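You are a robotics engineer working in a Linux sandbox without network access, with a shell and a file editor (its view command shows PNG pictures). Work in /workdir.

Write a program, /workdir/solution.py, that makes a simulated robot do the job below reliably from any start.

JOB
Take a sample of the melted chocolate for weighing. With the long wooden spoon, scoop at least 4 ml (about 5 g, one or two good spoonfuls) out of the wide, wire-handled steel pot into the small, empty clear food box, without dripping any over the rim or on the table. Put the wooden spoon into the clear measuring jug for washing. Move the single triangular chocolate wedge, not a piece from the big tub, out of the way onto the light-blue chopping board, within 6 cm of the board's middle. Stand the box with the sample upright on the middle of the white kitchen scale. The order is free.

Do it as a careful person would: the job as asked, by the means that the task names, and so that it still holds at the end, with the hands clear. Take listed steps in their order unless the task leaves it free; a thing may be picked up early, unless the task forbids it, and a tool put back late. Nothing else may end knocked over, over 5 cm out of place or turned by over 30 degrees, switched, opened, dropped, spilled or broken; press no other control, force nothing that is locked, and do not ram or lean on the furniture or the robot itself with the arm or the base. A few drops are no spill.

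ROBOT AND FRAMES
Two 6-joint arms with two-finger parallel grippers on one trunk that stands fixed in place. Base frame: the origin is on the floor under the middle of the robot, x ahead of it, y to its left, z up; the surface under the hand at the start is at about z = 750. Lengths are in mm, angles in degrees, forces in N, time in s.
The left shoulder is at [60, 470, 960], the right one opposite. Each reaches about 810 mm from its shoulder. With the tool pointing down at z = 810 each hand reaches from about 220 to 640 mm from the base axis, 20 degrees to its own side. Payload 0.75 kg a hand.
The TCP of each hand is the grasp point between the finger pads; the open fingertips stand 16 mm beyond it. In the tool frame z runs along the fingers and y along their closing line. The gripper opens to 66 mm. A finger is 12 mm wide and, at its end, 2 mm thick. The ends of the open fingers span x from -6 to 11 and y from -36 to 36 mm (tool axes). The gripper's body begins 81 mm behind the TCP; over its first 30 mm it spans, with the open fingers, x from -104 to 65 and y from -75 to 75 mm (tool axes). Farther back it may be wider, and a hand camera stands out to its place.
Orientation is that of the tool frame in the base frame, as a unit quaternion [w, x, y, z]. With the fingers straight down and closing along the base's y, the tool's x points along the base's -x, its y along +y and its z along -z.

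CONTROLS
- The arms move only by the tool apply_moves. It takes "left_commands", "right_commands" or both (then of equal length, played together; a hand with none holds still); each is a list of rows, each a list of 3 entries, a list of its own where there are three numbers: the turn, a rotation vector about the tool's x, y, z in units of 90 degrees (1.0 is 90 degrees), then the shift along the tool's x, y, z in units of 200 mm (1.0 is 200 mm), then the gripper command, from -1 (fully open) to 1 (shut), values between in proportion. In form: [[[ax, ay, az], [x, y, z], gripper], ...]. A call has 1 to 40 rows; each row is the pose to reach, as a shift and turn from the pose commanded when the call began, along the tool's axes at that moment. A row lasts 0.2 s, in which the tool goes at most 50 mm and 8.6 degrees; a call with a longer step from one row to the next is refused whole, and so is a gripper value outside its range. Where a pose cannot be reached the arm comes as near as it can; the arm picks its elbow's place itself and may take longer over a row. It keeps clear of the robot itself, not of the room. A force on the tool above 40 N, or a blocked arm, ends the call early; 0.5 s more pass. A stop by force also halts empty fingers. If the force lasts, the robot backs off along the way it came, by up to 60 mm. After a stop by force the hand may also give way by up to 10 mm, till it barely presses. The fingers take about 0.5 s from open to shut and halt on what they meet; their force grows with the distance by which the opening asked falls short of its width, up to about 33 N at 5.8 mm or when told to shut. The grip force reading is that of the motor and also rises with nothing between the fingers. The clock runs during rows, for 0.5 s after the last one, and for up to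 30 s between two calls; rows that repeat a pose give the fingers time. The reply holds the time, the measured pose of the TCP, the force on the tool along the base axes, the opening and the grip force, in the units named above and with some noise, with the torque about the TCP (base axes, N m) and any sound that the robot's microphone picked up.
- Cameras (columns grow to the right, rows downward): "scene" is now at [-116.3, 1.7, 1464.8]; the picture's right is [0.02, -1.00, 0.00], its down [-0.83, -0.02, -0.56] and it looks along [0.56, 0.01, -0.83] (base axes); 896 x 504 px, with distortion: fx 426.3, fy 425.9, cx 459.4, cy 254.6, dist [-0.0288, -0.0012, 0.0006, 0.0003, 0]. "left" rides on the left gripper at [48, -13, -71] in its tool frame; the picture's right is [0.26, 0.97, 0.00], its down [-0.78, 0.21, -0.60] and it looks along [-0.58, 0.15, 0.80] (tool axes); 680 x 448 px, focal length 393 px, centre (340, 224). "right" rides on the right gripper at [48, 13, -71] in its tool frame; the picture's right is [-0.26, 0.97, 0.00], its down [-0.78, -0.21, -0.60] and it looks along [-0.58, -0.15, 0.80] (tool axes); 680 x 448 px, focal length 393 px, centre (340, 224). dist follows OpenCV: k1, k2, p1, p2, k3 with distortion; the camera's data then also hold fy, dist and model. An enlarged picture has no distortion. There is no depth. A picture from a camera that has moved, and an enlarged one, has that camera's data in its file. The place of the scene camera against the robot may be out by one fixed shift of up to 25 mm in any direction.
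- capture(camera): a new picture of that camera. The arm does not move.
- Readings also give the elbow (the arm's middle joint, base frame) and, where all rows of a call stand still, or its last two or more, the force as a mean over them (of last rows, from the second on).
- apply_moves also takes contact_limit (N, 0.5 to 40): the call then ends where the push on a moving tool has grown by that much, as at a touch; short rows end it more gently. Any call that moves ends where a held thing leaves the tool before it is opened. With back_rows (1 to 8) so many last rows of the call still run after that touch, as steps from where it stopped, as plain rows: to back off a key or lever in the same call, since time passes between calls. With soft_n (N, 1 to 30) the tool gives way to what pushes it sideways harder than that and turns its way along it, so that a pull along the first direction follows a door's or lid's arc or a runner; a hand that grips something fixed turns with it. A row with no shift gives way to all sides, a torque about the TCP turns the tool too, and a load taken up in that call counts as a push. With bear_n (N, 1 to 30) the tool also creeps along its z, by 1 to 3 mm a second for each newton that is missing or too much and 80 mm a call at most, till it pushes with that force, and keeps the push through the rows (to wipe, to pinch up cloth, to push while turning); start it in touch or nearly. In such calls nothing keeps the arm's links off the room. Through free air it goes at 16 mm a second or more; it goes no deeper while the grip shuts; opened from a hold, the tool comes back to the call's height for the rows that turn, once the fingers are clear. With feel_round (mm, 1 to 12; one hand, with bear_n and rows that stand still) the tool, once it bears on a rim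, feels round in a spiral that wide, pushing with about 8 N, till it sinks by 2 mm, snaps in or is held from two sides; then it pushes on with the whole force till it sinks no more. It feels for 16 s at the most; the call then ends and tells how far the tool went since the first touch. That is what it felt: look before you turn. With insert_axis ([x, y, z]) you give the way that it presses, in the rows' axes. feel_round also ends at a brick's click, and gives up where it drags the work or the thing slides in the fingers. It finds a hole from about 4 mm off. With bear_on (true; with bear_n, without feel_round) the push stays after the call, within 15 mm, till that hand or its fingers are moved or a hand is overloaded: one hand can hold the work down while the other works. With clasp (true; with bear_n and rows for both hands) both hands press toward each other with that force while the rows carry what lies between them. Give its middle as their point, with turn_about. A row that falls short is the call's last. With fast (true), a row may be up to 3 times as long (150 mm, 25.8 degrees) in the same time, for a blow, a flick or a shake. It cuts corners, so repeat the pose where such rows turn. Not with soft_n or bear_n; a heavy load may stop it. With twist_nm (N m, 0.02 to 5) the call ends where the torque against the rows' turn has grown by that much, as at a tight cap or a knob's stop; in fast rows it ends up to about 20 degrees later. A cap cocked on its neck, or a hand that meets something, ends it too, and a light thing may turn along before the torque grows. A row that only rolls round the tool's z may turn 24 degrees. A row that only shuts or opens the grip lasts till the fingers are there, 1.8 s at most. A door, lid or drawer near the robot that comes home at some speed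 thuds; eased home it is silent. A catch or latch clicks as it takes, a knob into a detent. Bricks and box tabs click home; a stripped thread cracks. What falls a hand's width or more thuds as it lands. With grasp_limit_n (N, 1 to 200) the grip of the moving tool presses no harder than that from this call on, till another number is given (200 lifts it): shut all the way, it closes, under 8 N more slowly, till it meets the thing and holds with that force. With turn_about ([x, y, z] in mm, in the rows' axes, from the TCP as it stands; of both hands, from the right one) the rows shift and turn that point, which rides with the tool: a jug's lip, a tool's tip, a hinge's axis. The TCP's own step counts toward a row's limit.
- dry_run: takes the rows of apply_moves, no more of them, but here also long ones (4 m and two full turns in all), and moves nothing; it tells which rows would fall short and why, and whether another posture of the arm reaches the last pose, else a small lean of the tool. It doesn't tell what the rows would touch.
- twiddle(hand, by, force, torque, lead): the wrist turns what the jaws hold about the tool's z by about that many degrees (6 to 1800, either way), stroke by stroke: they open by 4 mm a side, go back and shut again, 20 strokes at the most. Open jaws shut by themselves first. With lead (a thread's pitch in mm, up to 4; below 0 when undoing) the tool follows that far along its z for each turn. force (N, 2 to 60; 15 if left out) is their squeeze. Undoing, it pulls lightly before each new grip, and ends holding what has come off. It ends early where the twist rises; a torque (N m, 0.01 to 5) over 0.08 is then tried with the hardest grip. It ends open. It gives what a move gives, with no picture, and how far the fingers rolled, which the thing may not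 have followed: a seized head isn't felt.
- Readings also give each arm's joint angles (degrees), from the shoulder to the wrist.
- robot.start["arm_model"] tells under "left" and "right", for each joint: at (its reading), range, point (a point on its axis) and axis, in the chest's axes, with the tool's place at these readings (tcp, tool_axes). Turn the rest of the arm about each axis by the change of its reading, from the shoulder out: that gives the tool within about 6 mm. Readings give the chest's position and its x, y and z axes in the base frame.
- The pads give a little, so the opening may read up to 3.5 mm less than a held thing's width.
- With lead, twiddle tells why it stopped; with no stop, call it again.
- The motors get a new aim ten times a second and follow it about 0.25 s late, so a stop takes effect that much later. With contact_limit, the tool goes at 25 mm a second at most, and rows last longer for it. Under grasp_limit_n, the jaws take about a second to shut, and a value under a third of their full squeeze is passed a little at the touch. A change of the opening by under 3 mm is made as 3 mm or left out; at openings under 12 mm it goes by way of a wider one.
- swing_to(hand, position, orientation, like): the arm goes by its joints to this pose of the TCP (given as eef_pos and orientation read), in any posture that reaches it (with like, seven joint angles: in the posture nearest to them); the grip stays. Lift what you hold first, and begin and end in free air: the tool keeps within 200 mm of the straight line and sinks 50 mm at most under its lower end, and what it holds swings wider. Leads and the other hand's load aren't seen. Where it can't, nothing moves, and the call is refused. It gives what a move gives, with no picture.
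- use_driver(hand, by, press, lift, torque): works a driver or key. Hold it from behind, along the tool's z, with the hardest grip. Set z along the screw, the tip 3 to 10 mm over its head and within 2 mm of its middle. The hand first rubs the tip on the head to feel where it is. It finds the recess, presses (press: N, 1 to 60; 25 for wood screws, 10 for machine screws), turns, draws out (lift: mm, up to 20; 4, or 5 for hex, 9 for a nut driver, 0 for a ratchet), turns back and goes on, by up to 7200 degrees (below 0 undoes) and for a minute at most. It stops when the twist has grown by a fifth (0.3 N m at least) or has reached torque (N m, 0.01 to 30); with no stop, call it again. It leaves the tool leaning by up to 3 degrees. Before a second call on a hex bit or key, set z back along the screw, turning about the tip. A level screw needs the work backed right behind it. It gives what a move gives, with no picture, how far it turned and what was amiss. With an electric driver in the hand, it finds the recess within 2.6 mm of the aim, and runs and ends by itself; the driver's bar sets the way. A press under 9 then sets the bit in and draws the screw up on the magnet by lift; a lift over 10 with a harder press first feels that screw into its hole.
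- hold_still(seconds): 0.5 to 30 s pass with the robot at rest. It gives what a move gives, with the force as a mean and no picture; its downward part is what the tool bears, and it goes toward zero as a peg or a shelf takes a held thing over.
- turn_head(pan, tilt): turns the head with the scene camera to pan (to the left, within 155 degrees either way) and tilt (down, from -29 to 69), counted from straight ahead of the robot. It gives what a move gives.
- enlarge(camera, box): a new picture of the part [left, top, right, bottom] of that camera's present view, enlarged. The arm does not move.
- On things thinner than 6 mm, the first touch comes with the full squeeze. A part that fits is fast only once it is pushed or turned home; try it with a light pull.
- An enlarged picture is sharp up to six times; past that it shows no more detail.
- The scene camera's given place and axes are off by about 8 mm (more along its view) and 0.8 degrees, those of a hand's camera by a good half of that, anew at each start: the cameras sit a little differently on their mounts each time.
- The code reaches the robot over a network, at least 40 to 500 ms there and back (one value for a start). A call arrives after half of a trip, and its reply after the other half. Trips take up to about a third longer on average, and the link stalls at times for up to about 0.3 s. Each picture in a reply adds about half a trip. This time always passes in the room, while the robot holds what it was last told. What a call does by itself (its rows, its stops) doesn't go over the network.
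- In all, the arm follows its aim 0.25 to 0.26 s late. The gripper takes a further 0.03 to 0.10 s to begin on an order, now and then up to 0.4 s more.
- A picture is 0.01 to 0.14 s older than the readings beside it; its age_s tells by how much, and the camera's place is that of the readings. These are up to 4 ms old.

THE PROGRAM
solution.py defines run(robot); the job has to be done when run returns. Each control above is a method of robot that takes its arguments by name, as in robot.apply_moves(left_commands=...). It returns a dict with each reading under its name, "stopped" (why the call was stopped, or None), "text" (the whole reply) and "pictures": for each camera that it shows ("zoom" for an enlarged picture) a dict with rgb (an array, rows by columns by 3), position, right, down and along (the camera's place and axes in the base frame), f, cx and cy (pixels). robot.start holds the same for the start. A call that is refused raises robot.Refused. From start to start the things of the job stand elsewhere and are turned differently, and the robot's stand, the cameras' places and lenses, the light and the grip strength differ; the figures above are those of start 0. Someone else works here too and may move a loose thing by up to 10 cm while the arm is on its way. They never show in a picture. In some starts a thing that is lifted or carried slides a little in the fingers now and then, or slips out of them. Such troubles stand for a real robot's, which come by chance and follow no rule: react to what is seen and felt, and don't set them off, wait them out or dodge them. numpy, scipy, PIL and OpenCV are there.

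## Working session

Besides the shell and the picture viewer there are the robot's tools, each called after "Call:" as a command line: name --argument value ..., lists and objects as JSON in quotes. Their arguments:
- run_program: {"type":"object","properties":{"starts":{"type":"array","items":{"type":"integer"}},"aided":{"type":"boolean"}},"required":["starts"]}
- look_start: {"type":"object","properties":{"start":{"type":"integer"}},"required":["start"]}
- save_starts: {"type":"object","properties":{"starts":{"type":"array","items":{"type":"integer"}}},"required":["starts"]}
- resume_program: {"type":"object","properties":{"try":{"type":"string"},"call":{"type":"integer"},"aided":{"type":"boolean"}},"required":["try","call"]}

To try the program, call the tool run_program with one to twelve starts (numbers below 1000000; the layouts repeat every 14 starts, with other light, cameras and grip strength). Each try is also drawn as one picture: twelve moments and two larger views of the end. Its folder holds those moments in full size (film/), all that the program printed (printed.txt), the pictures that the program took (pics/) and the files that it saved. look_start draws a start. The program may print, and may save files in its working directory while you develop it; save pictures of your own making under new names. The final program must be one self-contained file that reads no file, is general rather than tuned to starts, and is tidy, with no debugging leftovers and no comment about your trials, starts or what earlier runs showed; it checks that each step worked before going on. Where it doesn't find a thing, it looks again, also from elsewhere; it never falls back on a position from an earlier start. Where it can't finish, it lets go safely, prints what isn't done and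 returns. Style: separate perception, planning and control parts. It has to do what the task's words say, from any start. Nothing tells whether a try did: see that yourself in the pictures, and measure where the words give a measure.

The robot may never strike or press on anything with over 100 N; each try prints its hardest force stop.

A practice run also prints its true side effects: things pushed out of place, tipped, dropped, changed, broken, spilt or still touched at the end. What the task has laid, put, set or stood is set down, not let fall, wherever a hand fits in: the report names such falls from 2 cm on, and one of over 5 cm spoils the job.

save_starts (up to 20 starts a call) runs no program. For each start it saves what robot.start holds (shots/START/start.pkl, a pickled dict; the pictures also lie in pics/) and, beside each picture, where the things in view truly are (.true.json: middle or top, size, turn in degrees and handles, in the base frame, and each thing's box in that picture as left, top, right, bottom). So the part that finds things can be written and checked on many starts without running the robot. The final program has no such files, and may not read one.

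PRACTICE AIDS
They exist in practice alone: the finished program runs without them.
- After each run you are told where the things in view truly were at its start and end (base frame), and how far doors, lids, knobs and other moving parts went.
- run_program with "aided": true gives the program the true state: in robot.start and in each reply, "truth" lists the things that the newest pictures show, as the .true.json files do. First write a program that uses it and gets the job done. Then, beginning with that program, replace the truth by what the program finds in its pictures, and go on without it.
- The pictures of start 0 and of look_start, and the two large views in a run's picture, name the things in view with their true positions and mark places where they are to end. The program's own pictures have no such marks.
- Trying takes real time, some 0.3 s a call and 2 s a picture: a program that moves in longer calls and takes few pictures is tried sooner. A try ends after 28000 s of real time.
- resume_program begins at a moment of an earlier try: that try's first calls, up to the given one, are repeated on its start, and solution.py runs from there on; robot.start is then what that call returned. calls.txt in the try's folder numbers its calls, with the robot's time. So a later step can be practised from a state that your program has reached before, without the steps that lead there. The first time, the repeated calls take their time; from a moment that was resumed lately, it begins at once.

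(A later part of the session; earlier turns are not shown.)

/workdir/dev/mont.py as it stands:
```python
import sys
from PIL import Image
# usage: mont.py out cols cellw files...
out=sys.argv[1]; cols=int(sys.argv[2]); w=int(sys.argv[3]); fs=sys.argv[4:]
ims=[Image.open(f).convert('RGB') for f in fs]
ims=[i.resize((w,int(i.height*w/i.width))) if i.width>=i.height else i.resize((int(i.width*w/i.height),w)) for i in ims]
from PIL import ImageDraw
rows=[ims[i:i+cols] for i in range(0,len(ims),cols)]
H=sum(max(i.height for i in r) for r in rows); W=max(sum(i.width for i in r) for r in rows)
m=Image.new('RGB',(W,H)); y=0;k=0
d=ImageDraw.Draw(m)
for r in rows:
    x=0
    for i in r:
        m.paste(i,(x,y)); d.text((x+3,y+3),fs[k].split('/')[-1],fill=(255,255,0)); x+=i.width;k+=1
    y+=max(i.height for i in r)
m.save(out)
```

Call:
run_program --starts '[54,55,56,57,58,59,60,61,62,63,64,65]' --aided true

```text
start 54: the program ran to its end; ended at 246 s after 131 calls; force stops 0; side effects: none; picture: runs/035_start54/film.png
truly, at the start (base frame, mm): wooden spoon middle [275.0, -132.0, 758.0], turned -95.0 degrees; melting pot middle [479.0, -50.0, 784.0], turned 90.0 degrees; food box middle [365.0, 130.0, 780.0], turned 17.0 degrees; measuring jug middle [420.0, -241.0, 822.0], turned -89.0 degrees; chocolate wedge middle [381.0, 293.0, 779.0], turned -90.0 degrees; chopping board top [607.0, 213.0, 758.0], turned -93.0 degrees; kitchen scale pan top [378.0, 300.0, 768.0], turned -90.0 degrees; kitchen scale tare button middle [274.0, 245.0, 769.0], slid to -0.0 (shut 0.0, open 2.0); kitchen scale middle [360.0, 300.0, 759.0], turned -90.0 degrees; chopping board middle [608.0, 225.0, 754.0], turned -93.0 degrees
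truly, at the end (base frame, mm): wooden spoon middle [397.0, -195.0, 879.0], turned -51.0 degrees; melting pot middle [479.0, -50.0, 784.0], turned 90.0 degrees; food box middle [380.0, 291.0, 798.0], turned 1.0 degrees; measuring jug middle [420.0, -241.0, 822.0], turned -89.0 degrees; chocolate wedge middle [600.0, 217.0, 769.0], turned 30.0 degrees; chopping board top [606.0, 213.0, 758.0], turned -93.0 degrees; kitchen scale pan top [378.0, 300.0, 768.0], turned -90.0 degrees; kitchen scale middle [360.0, 300.0, 759.0], turned -90.0 degrees; kitchen scale tare button middle [274.0, 245.0, 769.0], slid to -0.0 (shut 0.0, open 2.0); filled mould middle [589.0, 525.0, 753.0], turned 2.0 degrees
truly, parts that move: kitchen scale tare button slides from 0 (shut) to 2 (open) mm: -0 at the start, -0 to -0 on the way, -0 at the end; gas knob turns from 0 (shut) to 170 (open) degrees: 0 at the start, 0 to 0 on the way, 0 at the end; cartridge lever slides from 0 (shut) to 34 (open) mm: 34 at the start, 34 to 34 on the way, 34 at the end; cartridge cover turns from 0 (shut) to 100 (open) degrees: -0 at the start, -0 to -0 on the way, -0 at the end
The job is done.

start 55: the program ran to its end; ended at 271 s after 132 calls; force stops 0; side effects: none; picture: runs/035_start55/film.png
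truly, at the start (base frame, mm): wooden spoon middle [403.0, -165.0, 758.0], turned 1.0 degrees; melting pot middle [529.0, -50.0, 784.0], turned 90.0 degrees; food box middle [352.0, 137.0, 780.0], turned -167.0 degrees; measuring jug middle [475.0, -280.0, 822.0], turned 0.0 degrees; chocolate wedge middle [431.0, 293.0, 779.0], turned -90.0 degrees; chopping board top [657.0, 213.0, 758.0], turned -93.0 degrees; kitchen scale pan top [428.0, 300.0, 768.0], turned -90.0 degrees; kitchen scale tare button middle [324.0, 245.0, 769.0], slid to -0.0 (shut 0.0, open 2.0); kitchen scale middle [410.0, 300.0, 759.0], turned -90.0 degrees
truly, at the end (base frame, mm): wooden spoon middle [475.0, -315.0, 879.0], turned 111.0 degrees; melting pot middle [529.0, -50.0, 784.0], turned 90.0 degrees; food box middle [429.0, 290.0, 798.0], turned 180.0 degrees; measuring jug middle [475.0, -280.0, 822.0], turned 0.0 degrees; chocolate wedge middle [641.0, 222.0, 769.0], turned 91.0 degrees; chopping board top [657.0, 213.0, 758.0], turned -93.0 degrees; kitchen scale pan top [428.0, 300.0, 768.0], turned -90.0 degrees; kitchen scale middle [410.0, 300.0, 759.0], turned -90.0 degrees; kitchen scale tare button middle [324.0, 245.0, 769.0], slid to -0.0 (shut 0.0, open 2.0)
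truly, parts that move: kitchen scale tare button slides from 0 (shut) to 2 (open) mm: -0 at the start, -0 to -0 on the way, -0 at the end; gas knob turns from 0 (shut) to 170 (open) degrees: 0 at the start, 0 to 0 on the way, 0 at the end; cartridge lever slides from 0 (shut) to 34 (open) mm: 34 at the start, 34 to 34 on the way, 34 at the end; cartridge cover turns from 0 (shut) to 100 (open) degrees: -0 at the start, -0 to -0 on the way, -0 at the end; dial turns from 0 (shut) to 355 (open) degrees: 0 at the start, 0 to 0 on the way, 0 at the end
The job is done.

start 56: the program ran to its end; ended at 346 s after 177 calls; force stops 0; side effects: none; picture: runs/035_start56/film.png
truly, at the start (base frame, mm): wooden spoon middle [370.0, -230.0, 758.0], turned 0.0 degrees; melting pot middle [399.0, -84.0, 784.0], turned -91.0 degrees; food box middle [350.0, 72.0, 780.0], turned 175.0 degrees; measuring jug middle [366.0, -355.0, 822.0], turned 0.0 degrees; chocolate wedge middle [381.0, 243.0, 779.0], turned -90.0 degrees; chopping board top [607.0, 163.0, 758.0], turned -93.0 degrees; kitchen scale pan top [378.0, 250.0, 768.0], turned -90.0 degrees; kitchen scale tare button middle [274.0, 195.0, 769.0], slid to -0.0 (shut 0.0, open 2.0); kitchen scale middle [360.0, 250.0, 759.0], turned -90.0 degrees
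truly, at the end (base frame, mm): wooden spoon middle [336.0, -390.0, 879.0], turned 67.0 degrees; melting pot middle [399.0, -84.0, 784.0], turned -91.0 degrees; food box middle [384.0, 255.0, 798.0], turned 180.0 degrees; measuring jug middle [366.0, -355.0, 822.0], turned 0.0 degrees; chocolate wedge middle [591.0, 162.0, 769.0], turned -91.0 degrees; chopping board top [604.0, 164.0, 758.0], turned -94.0 degrees; kitchen scale pan top [378.0, 250.0, 768.0], turned -90.0 degrees; kitchen scale middle [360.0, 250.0, 759.0], turned -90.0 degrees; kitchen scale tare button middle [274.0, 195.0, 769.0], slid to -0.0 (shut 0.0, open 2.0); filled mould middle [589.0, 475.0, 753.0], turned 2.0 degrees
truly, parts that move: kitchen scale tare button slides from 0 (shut) to 2 (open) mm: -0 at the start, -0 to -0 on the way, -0 at the end; gas knob turns from 0 (shut) to 170 (open) degrees: 0 at the start, 0 to 0 on the way, 0 at the end; cartridge lever slides from 0 (shut) to 34 (open) mm: 34 at the start, 34 to 34 on the way, 34 at the end; cartridge cover turns from 0 (shut) to 100 (open) degrees: -0 at the start, -0 to -0 on the way, -0 at the end
Trouble: the wooden spoon has been moved
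The job is done.

start 57: the program ran to its end; ended at 284 s after 135 calls; force stops 0; side effects: none; picture: runs/035_start57/film.png
truly, at the start (base frame, mm): wooden spoon middle [420.0, -180.0, 758.0], turned 0.0 degrees; melting pot middle [529.0, -50.0, 784.0], turned 90.0 degrees; food box middle [461.0, 125.0, 780.0], turned -174.0 degrees; measuring jug middle [475.0, -280.0, 822.0], turned 0.0 degrees; chocolate wedge middle [431.0, 293.0, 779.0], turned -90.0 degrees; chopping board top [657.0, 213.0, 758.0], turned -93.0 degrees; kitchen scale pan top [428.0, 300.0, 768.0], turned -90.0 degrees; kitchen scale tare button middle [324.0, 245.0, 769.0], slid to -0.0 (shut 0.0, open 2.0); kitchen scale middle [410.0, 300.0, 759.0], turned -90.0 degrees; chopping board middle [658.0, 225.0, 754.0], turned -93.0 degrees; gas knob middle [719.0, 193.0, 798.0], turned to 0.0 degrees (shut 0.0, open 170.0)
truly, at the end (base frame, mm): wooden spoon middle [476.0, -315.0, 879.0], turned 112.0 degrees; melting pot middle [529.0, -50.0, 784.0], turned 90.0 degrees; food box middle [426.0, 300.0, 798.0], turned 180.0 degrees; measuring jug middle [475.0, -280.0, 822.0], turned 0.0 degrees; chocolate wedge middle [646.0, 224.0, 769.0], turned 97.0 degrees; chopping board top [656.0, 213.0, 758.0], turned -94.0 degrees; kitchen scale pan top [428.0, 300.0, 768.0], turned -90.0 degrees; kitchen scale middle [410.0, 300.0, 759.0], turned -90.0 degrees; kitchen scale tare button middle [324.0, 245.0, 769.0], slid to -0.0 (shut 0.0, open 2.0)
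truly, parts that move: kitchen scale tare button slides from 0 (shut) to 2 (open) mm: -0 at the start, -0 to -0 on the way, -0 at the end; gas knob turns from 0 (shut) to 170 (open) degrees: 0 at the start, 0 to 0 on the way, 0 at the end; cartridge lever slides from 0 (shut) to 34 (open) mm: 34 at the start, 34 to 34 on the way, 34 at the end; cartridge cover turns from 0 (shut) to 100 (open) degrees: -0 at the start, -0 to -0 on the way, -0 at the end; dial turns from 0 (shut) to 355 (open) degrees: 0 at the start, 0 to 0 on the way, 0 at the end
The job is done.

start 58: the program ran to its end; ended at 226 s after 125 calls; force stops 0; side effects: none; picture: runs/035_start58/film.png
truly, at the start (base frame, mm): wooden spoon middle [370.0, -180.0, 758.0], turned 0.0 degrees; melting pot middle [479.0, -50.0, 784.0], turned 90.0 degrees; food box middle [306.0, 94.0, 780.0], turned 2.0 degrees; measuring jug middle [425.0, -280.0, 822.0], turned 0.0 degrees; chocolate wedge middle [381.0, 293.0, 779.0], turned -90.0 degrees; chopping board top [607.0, 213.0, 758.0], turned -93.0 degrees; kitchen scale pan top [378.0, 300.0, 768.0], turned -90.0 degrees; kitchen scale tare button middle [274.0, 245.0, 769.0], slid to -0.0 (shut 0.0, open 2.0); kitchen scale middle [360.0, 300.0, 759.0], turned -90.0 degrees
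truly, at the end (base frame, mm): wooden spoon middle [425.0, -315.0, 879.0], turned 111.0 degrees; melting pot middle [479.0, -50.0, 784.0], turned 90.0 degrees; food box middle [377.0, 294.0, 798.0], turned 1.0 degrees; measuring jug middle [425.0, -280.0, 822.0], turned 0.0 degrees; chocolate wedge middle [598.0, 225.0, 769.0], turned 31.0 degrees; chopping board top [607.0, 213.0, 758.0], turned -93.0 degrees; kitchen scale pan top [378.0, 300.0, 768.0], turned -90.0 degrees; kitchen scale middle [360.0, 300.0, 759.0], turned -90.0 degrees; kitchen scale tare button middle [274.0, 245.0, 769.0], slid to -0.0 (shut 0.0, open 2.0); filled mould middle [589.0, 525.0, 753.0], turned 2.0 degrees
truly, parts that move: kitchen scale tare button slides from 0 (shut) to 2 (open) mm: -0 at the start, -0 to -0 on the way, -0 at the end; gas knob turns from 0 (shut) to 170 (open) degrees: 0 at the start, 0 to 0 on the way, 0 at the end; cartridge lever slides from 0 (shut) to 34 (open) mm: 34 at the start, 34 to 34 on the way, 34 at the end; cartridge cover turns from 0 (shut) to 100 (open) degrees: -0 at the start, -0 to -0 on the way, -0 at the end
The job is done.

start 59: the program ran to its end; ended at 222 s after 130 calls; force stops 0; side effects: none; picture: runs/035_start59/film.png
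truly, at the start (base frame, mm): wooden spoon middle [370.0, -230.0, 758.0], turned 0.0 degrees; melting pot middle [432.0, -100.0, 784.0], turned -86.0 degrees; food box middle [335.0, 86.0, 780.0], turned -173.0 degrees; measuring jug middle [455.0, -349.0, 822.0], turned 0.0 degrees; chocolate wedge middle [381.0, 243.0, 779.0], turned -90.0 degrees; chopping board top [607.0, 163.0, 758.0], turned -93.0 degrees; kitchen scale pan top [378.0, 250.0, 768.0], turned -90.0 degrees; kitchen scale tare button middle [274.0, 195.0, 769.0], slid to -0.0 (shut 0.0, open 2.0); kitchen scale middle [360.0, 250.0, 759.0], turned -90.0 degrees; chopping board middle [608.0, 175.0, 754.0], turned -93.0 degrees
truly, at the end (base frame, mm): wooden spoon middle [444.0, -387.0, 879.0], turned 98.0 degrees; melting pot middle [432.0, -100.0, 784.0], turned -86.0 degrees; food box middle [376.0, 245.0, 798.0], turned 180.0 degrees; measuring jug middle [455.0, -349.0, 822.0], turned 0.0 degrees; chocolate wedge middle [594.0, 165.0, 769.0], turned -94.0 degrees; chopping board top [605.0, 164.0, 758.0], turned -94.0 degrees; kitchen scale pan top [378.0, 250.0, 768.0], turned -90.0 degrees; kitchen scale middle [360.0, 250.0, 759.0], turned -90.0 degrees; kitchen scale tare button middle [274.0, 195.0, 769.0], slid to -0.0 (shut 0.0, open 2.0); filled mould middle [589.0, 475.0, 753.0], turned 2.0 degrees
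truly, parts that move: kitchen scale tare button slides from 0 (shut) to 2 (open) mm: -0 at the start, -0 to -0 on the way, -0 at the end; gas knob turns from 0 (shut) to 170 (open) degrees: 0 at the start, 0 to 0 on the way, 0 at the end; cartridge lever slides from 0 (shut) to 34 (open) mm: 34 at the start, 34 to 34 on the way, 34 at the end; cartridge cover turns from 0 (shut) to 100 (open) degrees: -0 at the start, -0 to -0 on the way, -0 at the end; dial turns from 0 (shut) to 355 (open) degrees: 0 at the start, 0 to 0 on the way, 0 at the end
The job is done.

start 60: the program ran to its end; ended at 228 s after 124 calls; force stops 0; side effects: none; picture: runs/035_start60/film.png
truly, at the start (base frame, mm): wooden spoon middle [370.0, -180.0, 758.0], turned 0.0 degrees; melting pot middle [479.0, -50.0, 784.0], turned 90.0 degrees; food box middle [330.0, 105.0, 780.0], turned 165.0 degrees; measuring jug middle [425.0, -280.0, 822.0], turned 0.0 degrees; chocolate wedge middle [381.0, 293.0, 779.0], turned -90.0 degrees; chopping board top [607.0, 213.0, 758.0], turned -93.0 degrees; kitchen scale pan top [378.0, 300.0, 768.0], turned -90.0 degrees; kitchen scale tare button middle [274.0, 245.0, 769.0], slid to -0.0 (shut 0.0, open 2.0); kitchen scale middle [360.0, 300.0, 759.0], turned -90.0 degrees; chopping board middle [608.0, 225.0, 754.0], turned -93.0 degrees; gas knob middle [669.0, 193.0, 798.0], turned to 0.0 degrees (shut 0.0, open 170.0)
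truly, at the end (base frame, mm): wooden spoon middle [425.0, -315.0, 879.0], turned 112.0 degrees; melting pot middle [479.0, -50.0, 784.0], turned 90.0 degrees; food box middle [382.0, 304.0, 798.0], turned 179.0 degrees; measuring jug middle [425.0, -280.0, 822.0], turned 0.0 degrees; chocolate wedge middle [599.0, 221.0, 769.0], turned 32.0 degrees; chopping board top [606.0, 213.0, 758.0], turned -93.0 degrees; kitchen scale pan top [378.0, 300.0, 768.0], turned -90.0 degrees; kitchen scale middle [360.0, 300.0, 759.0], turned -90.0 degrees; kitchen scale tare button middle [274.0, 245.0, 769.0], slid to -0.0 (shut 0.0, open 2.0); filled mould middle [589.0, 525.0, 753.0], turned 2.0 degrees
truly, parts that move: kitchen scale tare button slides from 0 (shut) to 2 (open) mm: -0 at the start, -0 to -0 on the way, -0 at the end; gas knob turns from 0 (shut) to 170 (open) degrees: 0 at the start, 0 to 0 on the way, 0 at the end; cartridge lever slides from 0 (shut) to 34 (open) mm: 34 at the start, 34 to 34 on the way, 34 at the end; cartridge cover turns from 0 (shut) to 100 (open) degrees: -0 at the start, -0 to -0 on the way, -0 at the end; dial turns from 0 (shut) to 355 (open) degrees: 0 at the start, 0 to 0 on the way, 0 at the end
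The job is done.

start 61: the program ran to its end; ended at 231 s after 126 calls; force stops 0; side effects: none; picture: runs/035_start61/film.png
truly, at the start (base frame, mm): wooden spoon middle [431.0, -148.0, 758.0], turned 0.0 degrees; melting pot middle [435.0, -27.0, 784.0], turned -96.0 degrees; food box middle [380.0, 120.0, 780.0], turned 0.0 degrees; measuring jug middle [416.0, -288.0, 822.0], turned -177.0 degrees; chocolate wedge middle [381.0, 293.0, 779.0], turned -90.0 degrees; chopping board top [607.0, 213.0, 758.0], turned -93.0 degrees; kitchen scale pan top [378.0, 300.0, 768.0], turned -90.0 degrees; kitchen scale tare button middle [274.0, 245.0, 769.0], slid to -0.0 (shut 0.0, open 2.0); kitchen scale middle [360.0, 300.0, 759.0], turned -90.0 degrees; chopping board middle [608.0, 225.0, 754.0], turned -93.0 degrees
truly, at the end (base frame, mm): wooden spoon middle [444.0, -323.0, 879.0], turned 110.0 degrees; melting pot middle [435.0, -27.0, 784.0], turned -96.0 degrees; food box middle [376.0, 293.0, 798.0], turned 1.0 degrees; measuring jug middle [416.0, -288.0, 822.0], turned -177.0 degrees; chocolate wedge middle [596.0, 221.0, 769.0], turned 30.0 degrees; chopping board top [607.0, 213.0, 758.0], turned -93.0 degrees; kitchen scale pan top [378.0, 300.0, 768.0], turned -90.0 degrees; kitchen scale middle [360.0, 300.0, 759.0], turned -90.0 degrees; kitchen scale tare button middle [274.0, 245.0, 769.0], slid to -0.0 (shut 0.0, open 2.0); filled mould middle [589.0, 525.0, 753.0], turned 2.0 degrees
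truly, parts that move: kitchen scale tare button slides from 0 (shut) to 2 (open) mm: -0 at the start, -0 to -0 on the way, -0 at the end; gas knob turns from 0 (shut) to 170 (open) degrees: 0 at the start, 0 to 0 on the way, 0 at the end; cartridge lever slides from 0 (shut) to 34 (open) mm: 34 at the start, 34 to 34 on the way, 34 at the end; cartridge cover turns from 0 (shut) to 100 (open) degrees: -0 at the start, -0 to -0 on the way, -0 at the end; dial turns from 0 (shut) to 355 (open) degrees: 0 at the start, 0 to 0 on the way, 0 at the end
The job is done.

start 62: the program ran to its end; ended at 234 s after 128 calls; force stops 0; side effects: none; picture: runs/035_start62/film.png
truly, at the start (base frame, mm): wooden spoon middle [258.0, -163.0, 758.0], turned -98.0 degrees; melting pot middle [479.0, -50.0, 784.0], turned 90.0 degrees; food box middle [390.0, 107.0, 780.0], turned 176.0 degrees; measuring jug middle [425.0, -280.0, 822.0], turned 0.0 degrees; chocolate wedge middle [381.0, 293.0, 779.0], turned -90.0 degrees; chopping board top [607.0, 213.0, 758.0], turned -93.0 degrees; kitchen scale pan top [378.0, 300.0, 768.0], turned -90.0 degrees; kitchen scale tare button middle [274.0, 245.0, 769.0], slid to -0.0 (shut 0.0, open 2.0); kitchen scale middle [360.0, 300.0, 759.0], turned -90.0 degrees; chopping board middle [608.0, 225.0, 754.0], turned -93.0 degrees
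truly, at the end (base frame, mm): wooden spoon middle [426.0, -315.0, 879.0], turned 111.0 degrees; melting pot middle [479.0, -50.0, 784.0], turned 90.0 degrees; food box middle [380.0, 307.0, 798.0], turned 180.0 degrees; measuring jug middle [425.0, -280.0, 822.0], turned 0.0 degrees; chocolate wedge middle [598.0, 223.0, 769.0], turned 30.0 degrees; chopping board top [607.0, 213.0, 758.0], turned -93.0 degrees; kitchen scale pan top [378.0, 300.0, 768.0], turned -90.0 degrees; kitchen scale middle [360.0, 300.0, 759.0], turned -90.0 degrees; kitchen scale tare button middle [274.0, 245.0, 769.0], slid to -0.0 (shut 0.0, open 2.0); filled mould middle [589.0, 525.0, 753.0], turned 2.0 degrees
truly, parts that move: kitchen scale tare button slides from 0 (shut) to 2 (open) mm: -0 at the start, -0 to -0 on the way, -0 at the end; gas knob turns from 0 (shut) to 170 (open) degrees: 0 at the start, 0 to 0 on the way, 0 at the end; cartridge lever slides from 0 (shut) to 34 (open) mm: 34 at the start, 34 to 34 on the way, 34 at the end; cartridge cover turns from 0 (shut) to 100 (open) degrees: -0 at the start, -0 to -0 on the way, -0 at the end
The job is done.

start 63: the program ran to its end; ended at 320 s after 160 calls; force stops 0; side effects: none; picture: runs/035_start63/film.png
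truly, at the start (base frame, mm): wooden spoon middle [292.0, -181.0, 758.0], turned -88.0 degrees; melting pot middle [479.0, -50.0, 784.0], turned 90.0 degrees; food box middle [384.0, 112.0, 780.0], turned 165.0 degrees; measuring jug middle [425.0, -280.0, 822.0], turned 0.0 degrees; chocolate wedge middle [381.0, 293.0, 779.0], turned -90.0 degrees; chopping board top [607.0, 213.0, 758.0], turned -93.0 degrees; kitchen scale pan top [378.0, 300.0, 768.0], turned -90.0 degrees; kitchen scale tare button middle [274.0, 245.0, 769.0], slid to -0.0 (shut 0.0, open 2.0); kitchen scale middle [360.0, 300.0, 759.0], turned -90.0 degrees; chopping board middle [608.0, 225.0, 754.0], turned -93.0 degrees
truly, at the end (base frame, mm): wooden spoon middle [385.0, -254.0, 879.0], turned -48.0 degrees; melting pot middle [479.0, -50.0, 784.0], turned 90.0 degrees; food box middle [380.0, 307.0, 798.0], turned 179.0 degrees; measuring jug middle [426.0, -281.0, 822.0], turned 1.0 degrees; chocolate wedge middle [597.0, 223.0, 769.0], turned 31.0 degrees; chopping board top [607.0, 213.0, 758.0], turned -93.0 degrees; kitchen scale pan top [378.0, 300.0, 768.0], turned -90.0 degrees; kitchen scale middle [360.0, 300.0, 759.0], turned -90.0 degrees; kitchen scale tare button middle [274.0, 245.0, 769.0], slid to -0.0 (shut 0.0, open 2.0); filled mould middle [589.0, 525.0, 753.0], turned 2.0 degrees
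truly, parts that move: kitchen scale tare button slides from 0 (shut) to 2 (open) mm: -0 at the start, -0 to -0 on the way, -0 at the end; gas knob turns from 0 (shut) to 170 (open) degrees: 0 at the start, 0 to 0 on the way, 0 at the end; cartridge lever slides from 0 (shut) to 34 (open) mm: 34 at the start, 34 to 34 on the way, 34 at the end; cartridge cover turns from 0 (shut) to 100 (open) degrees: -0 at the start, -0 to -0 on the way, -0 at the end
Trouble: the right arm was stopped: stopped in row 5 (right hand): the held thing left the tool; the commanded pose is now the measured one
The job is done.

start 64: the program ran to its end; ended at 238 s after 133 calls; force stops 0; side effects: none; picture: runs/035_start64/film.png
truly, at the start (base frame, mm): wooden spoon middle [420.0, -180.0, 758.0], turned 0.0 degrees; melting pot middle [529.0, -50.0, 784.0], turned 90.0 degrees; food box middle [397.0, 98.0, 780.0], turned 3.0 degrees; measuring jug middle [416.0, -290.0, 822.0], turned 172.0 degrees; chocolate wedge middle [431.0, 293.0, 779.0], turned -90.0 degrees; chopping board top [657.0, 213.0, 758.0], turned -93.0 degrees; kitchen scale pan top [428.0, 300.0, 768.0], turned -90.0 degrees; kitchen scale tare button middle [324.0, 245.0, 769.0], slid to -0.0 (shut 0.0, open 2.0); kitchen scale middle [410.0, 300.0, 759.0], turned -90.0 degrees
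truly, at the end (base frame, mm): wooden spoon middle [438.0, -329.0, 879.0], turned 100.0 degrees; melting pot middle [529.0, -50.0, 784.0], turned 90.0 degrees; food box middle [427.0, 293.0, 798.0], turned 1.0 degrees; measuring jug middle [415.0, -290.0, 822.0], turned 172.0 degrees; chocolate wedge middle [637.0, 221.0, 769.0], turned 91.0 degrees; chopping board top [654.0, 214.0, 758.0], turned -94.0 degrees; kitchen scale pan top [428.0, 300.0, 768.0], turned -90.0 degrees; kitchen scale middle [410.0, 300.0, 759.0], turned -90.0 degrees; kitchen scale tare button middle [324.0, 245.0, 769.0], slid to -0.0 (shut 0.0, open 2.0)
truly, parts that move: kitchen scale tare button slides from 0 (shut) to 2 (open) mm: -0 at the start, -0 to -0 on the way, -0 at the end; gas knob turns from 0 (shut) to 170 (open) degrees: 0 at the start, 0 to 0 on the way, 0 at the end; cartridge lever slides from 0 (shut) to 34 (open) mm: 34 at the start, 34 to 34 on the way, 34 at the end; cartridge cover turns from 0 (shut) to 100 (open) degrees: -0 at the start, -0 to -0 on the way, -0 at the end
The job is done.

start 65: the program ran to its end; ended at 232 s after 129 calls; force stops 0; side effects: none; picture: runs/035_start65/film.png
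truly, at the start (base frame, mm): wooden spoon middle [420.0, -180.0, 758.0], turned 0.0 degrees; melting pot middle [469.0, -63.0, 784.0], turned -90.0 degrees; food box middle [335.0, 82.0, 780.0], turned 2.0 degrees; measuring jug middle [475.0, -280.0, 822.0], turned 0.0 degrees; chocolate wedge middle [431.0, 293.0, 779.0], turned -90.0 degrees; chopping board top [657.0, 213.0, 758.0], turned -93.0 degrees; kitchen scale pan top [428.0, 300.0, 768.0], turned -90.0 degrees; kitchen scale tare button middle [324.0, 245.0, 769.0], slid to -0.0 (shut 0.0, open 2.0); kitchen scale middle [410.0, 300.0, 759.0], turned -90.0 degrees; chopping board middle [658.0, 225.0, 754.0], turned -93.0 degrees
truly, at the end (base frame, mm): wooden spoon middle [476.0, -315.0, 879.0], turned 111.0 degrees; melting pot middle [469.0, -63.0, 784.0], turned -90.0 degrees; food box middle [428.0, 294.0, 798.0], turned 1.0 degrees; measuring jug middle [475.0, -280.0, 822.0], turned 0.0 degrees; chocolate wedge middle [644.0, 223.0, 769.0], turned 96.0 degrees; chopping board top [657.0, 213.0, 758.0], turned -93.0 degrees; kitchen scale pan top [428.0, 300.0, 768.0], turned -90.0 degrees; kitchen scale middle [410.0, 300.0, 759.0], turned -90.0 degrees; kitchen scale tare button middle [324.0, 245.0, 769.0], slid to -0.0 (shut 0.0, open 2.0)
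truly, parts that move: kitchen scale tare button slides from 0 (shut) to 2 (open) mm: -0 at the start, -0 to -0 on the way, -0 at the end; gas knob turns from 0 (shut) to 170 (open) degrees: 0 at the start, 0 to 0 on the way, 0 at the end; cartridge lever slides from 0 (shut) to 34 (open) mm: 34 at the start, 34 to 34 on the way, 34 at the end; cartridge cover turns from 0 (shut) to 100 (open) degrees: -0 at the start, -0 to -0 on the way, -0 at the end; dial turns from 0 (shut) to 355 (open) degrees: 0 at the start, 0 to 0 on the way, 0 at the end
The job is done.
```

```bash
cd /workdir; for f in runs/035*/say.txt; do l=$(grep "SPOONFUL\|PUDDLE\|LEANING" $f | sed -E 's/\[[0-9]+ ([0-9]+)s\] SPOONFUL ([0-9.]+).*/\1:\2/; s/\[[0-9]+ ([0-9]+)s\] PUDDLE ([0-9]+).*/P\2/; s/.*LEANING/L/' | tr '\n' ' '); echo "$(dirname $f | cut -c6-) $l"; done; cat dev/scales.sh; dev/scales.sh runs/035_start*
```

```text
035_start54 137:1847 P1972 L 1.27 
035_start55 152:2058 P2209 L 1.41 
035_start56 171:1182 199:1692 228:1984 P1447 L 1.39 
035_start57 161:2066 P1984 L 1.4 
035_start58 124:1826 P1653 L 1.41 
035_start59 116:2202 P1981 L 1.03 
035_start60 126:1916 P1891 L 1.4 
035_start61 126:2023 P1865 L 1.4 
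035_start62 135:1899 P1510 L 1.41 
035_start63 219:1858 P1925 L 1.31 
035_start64 130:1946 P2163 L 1.4 
035_start65 128:2014 P1781 L 1.4 
#!/bin/bash
# montage of the last picture of each run
fs=""; for d in "$@"; do f=$(ls $d/pics/*.png | sort | tail -1); cp $f /tmp/sc_$(basename $d).png; fs="$fs /tmp/sc_$(basename $d).png"; done
python3 /workdir/dev/mont.py /tmp/m.png 4 380 $fs
```

View /tmp/m.png

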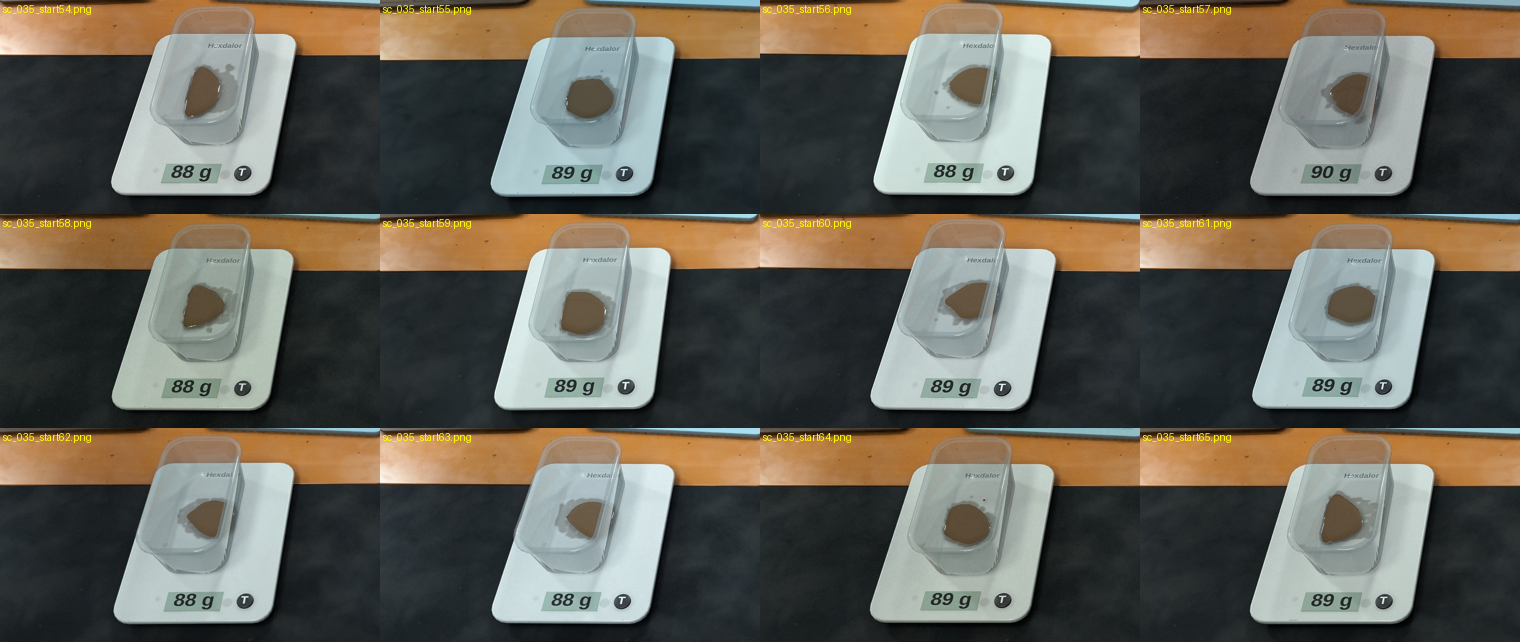

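```bash
cd /workdir && cat build.sh && wc -l src/*.py && ./build.sh && wc -l solution.py && awk 'length>120{print FILENAME": "FNR": "length}' src/*.py; python3 -c "import pyflakes; print('pyflakes ok')"; grep -n "open(\|truth\|imwrite\|save\|pickle" solution.py
```

```text
#!/bin/bash
cd /workdir; cat src/a_base.py src/b_see.py src/c_plan.py src/d_control.py src/e_job.py > solution.py
for h in "$@"; do cat dev/$h.py >> solution.py; done
python3 -m py_compile solution.py
  122 src/a_base.py
  577 src/b_see.py
  411 src/c_plan.py
  290 src/d_control.py
  527 src/e_job.py
 1927 total
1927 solution.py
src/b_see.py: 101: 122
src/b_see.py: 292: 123
src/b_see.py: 373: 129
src/b_see.py: 396: 124
src/b_see.py: 461: 121
src/b_see.py: 496: 127
src/b_see.py: 516: 121
src/b_see.py: 539: 121
src/c_plan.py: 75: 121
src/c_plan.py: 224: 134
src/c_plan.py: 248: 121
src/c_plan.py: 259: 124
src/c_plan.py: 266: 123
src/c_plan.py: 283: 127
src/c_plan.py: 390: 121
src/d_control.py: 12: 121
src/d_control.py: 81: 121
src/d_control.py: 259: 122
src/e_job.py: 348: 121
src/e_job.py: 407: 122
src/e_job.py: 440: 122Traceback (most recent call last):
  File "<string>", line 1, in <module>
    import pyflakes; print('pyflakes ok')
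    ^^^^^^^^^^^^^^^
ModuleNotFoundError: No module named 'pyflakes'
```

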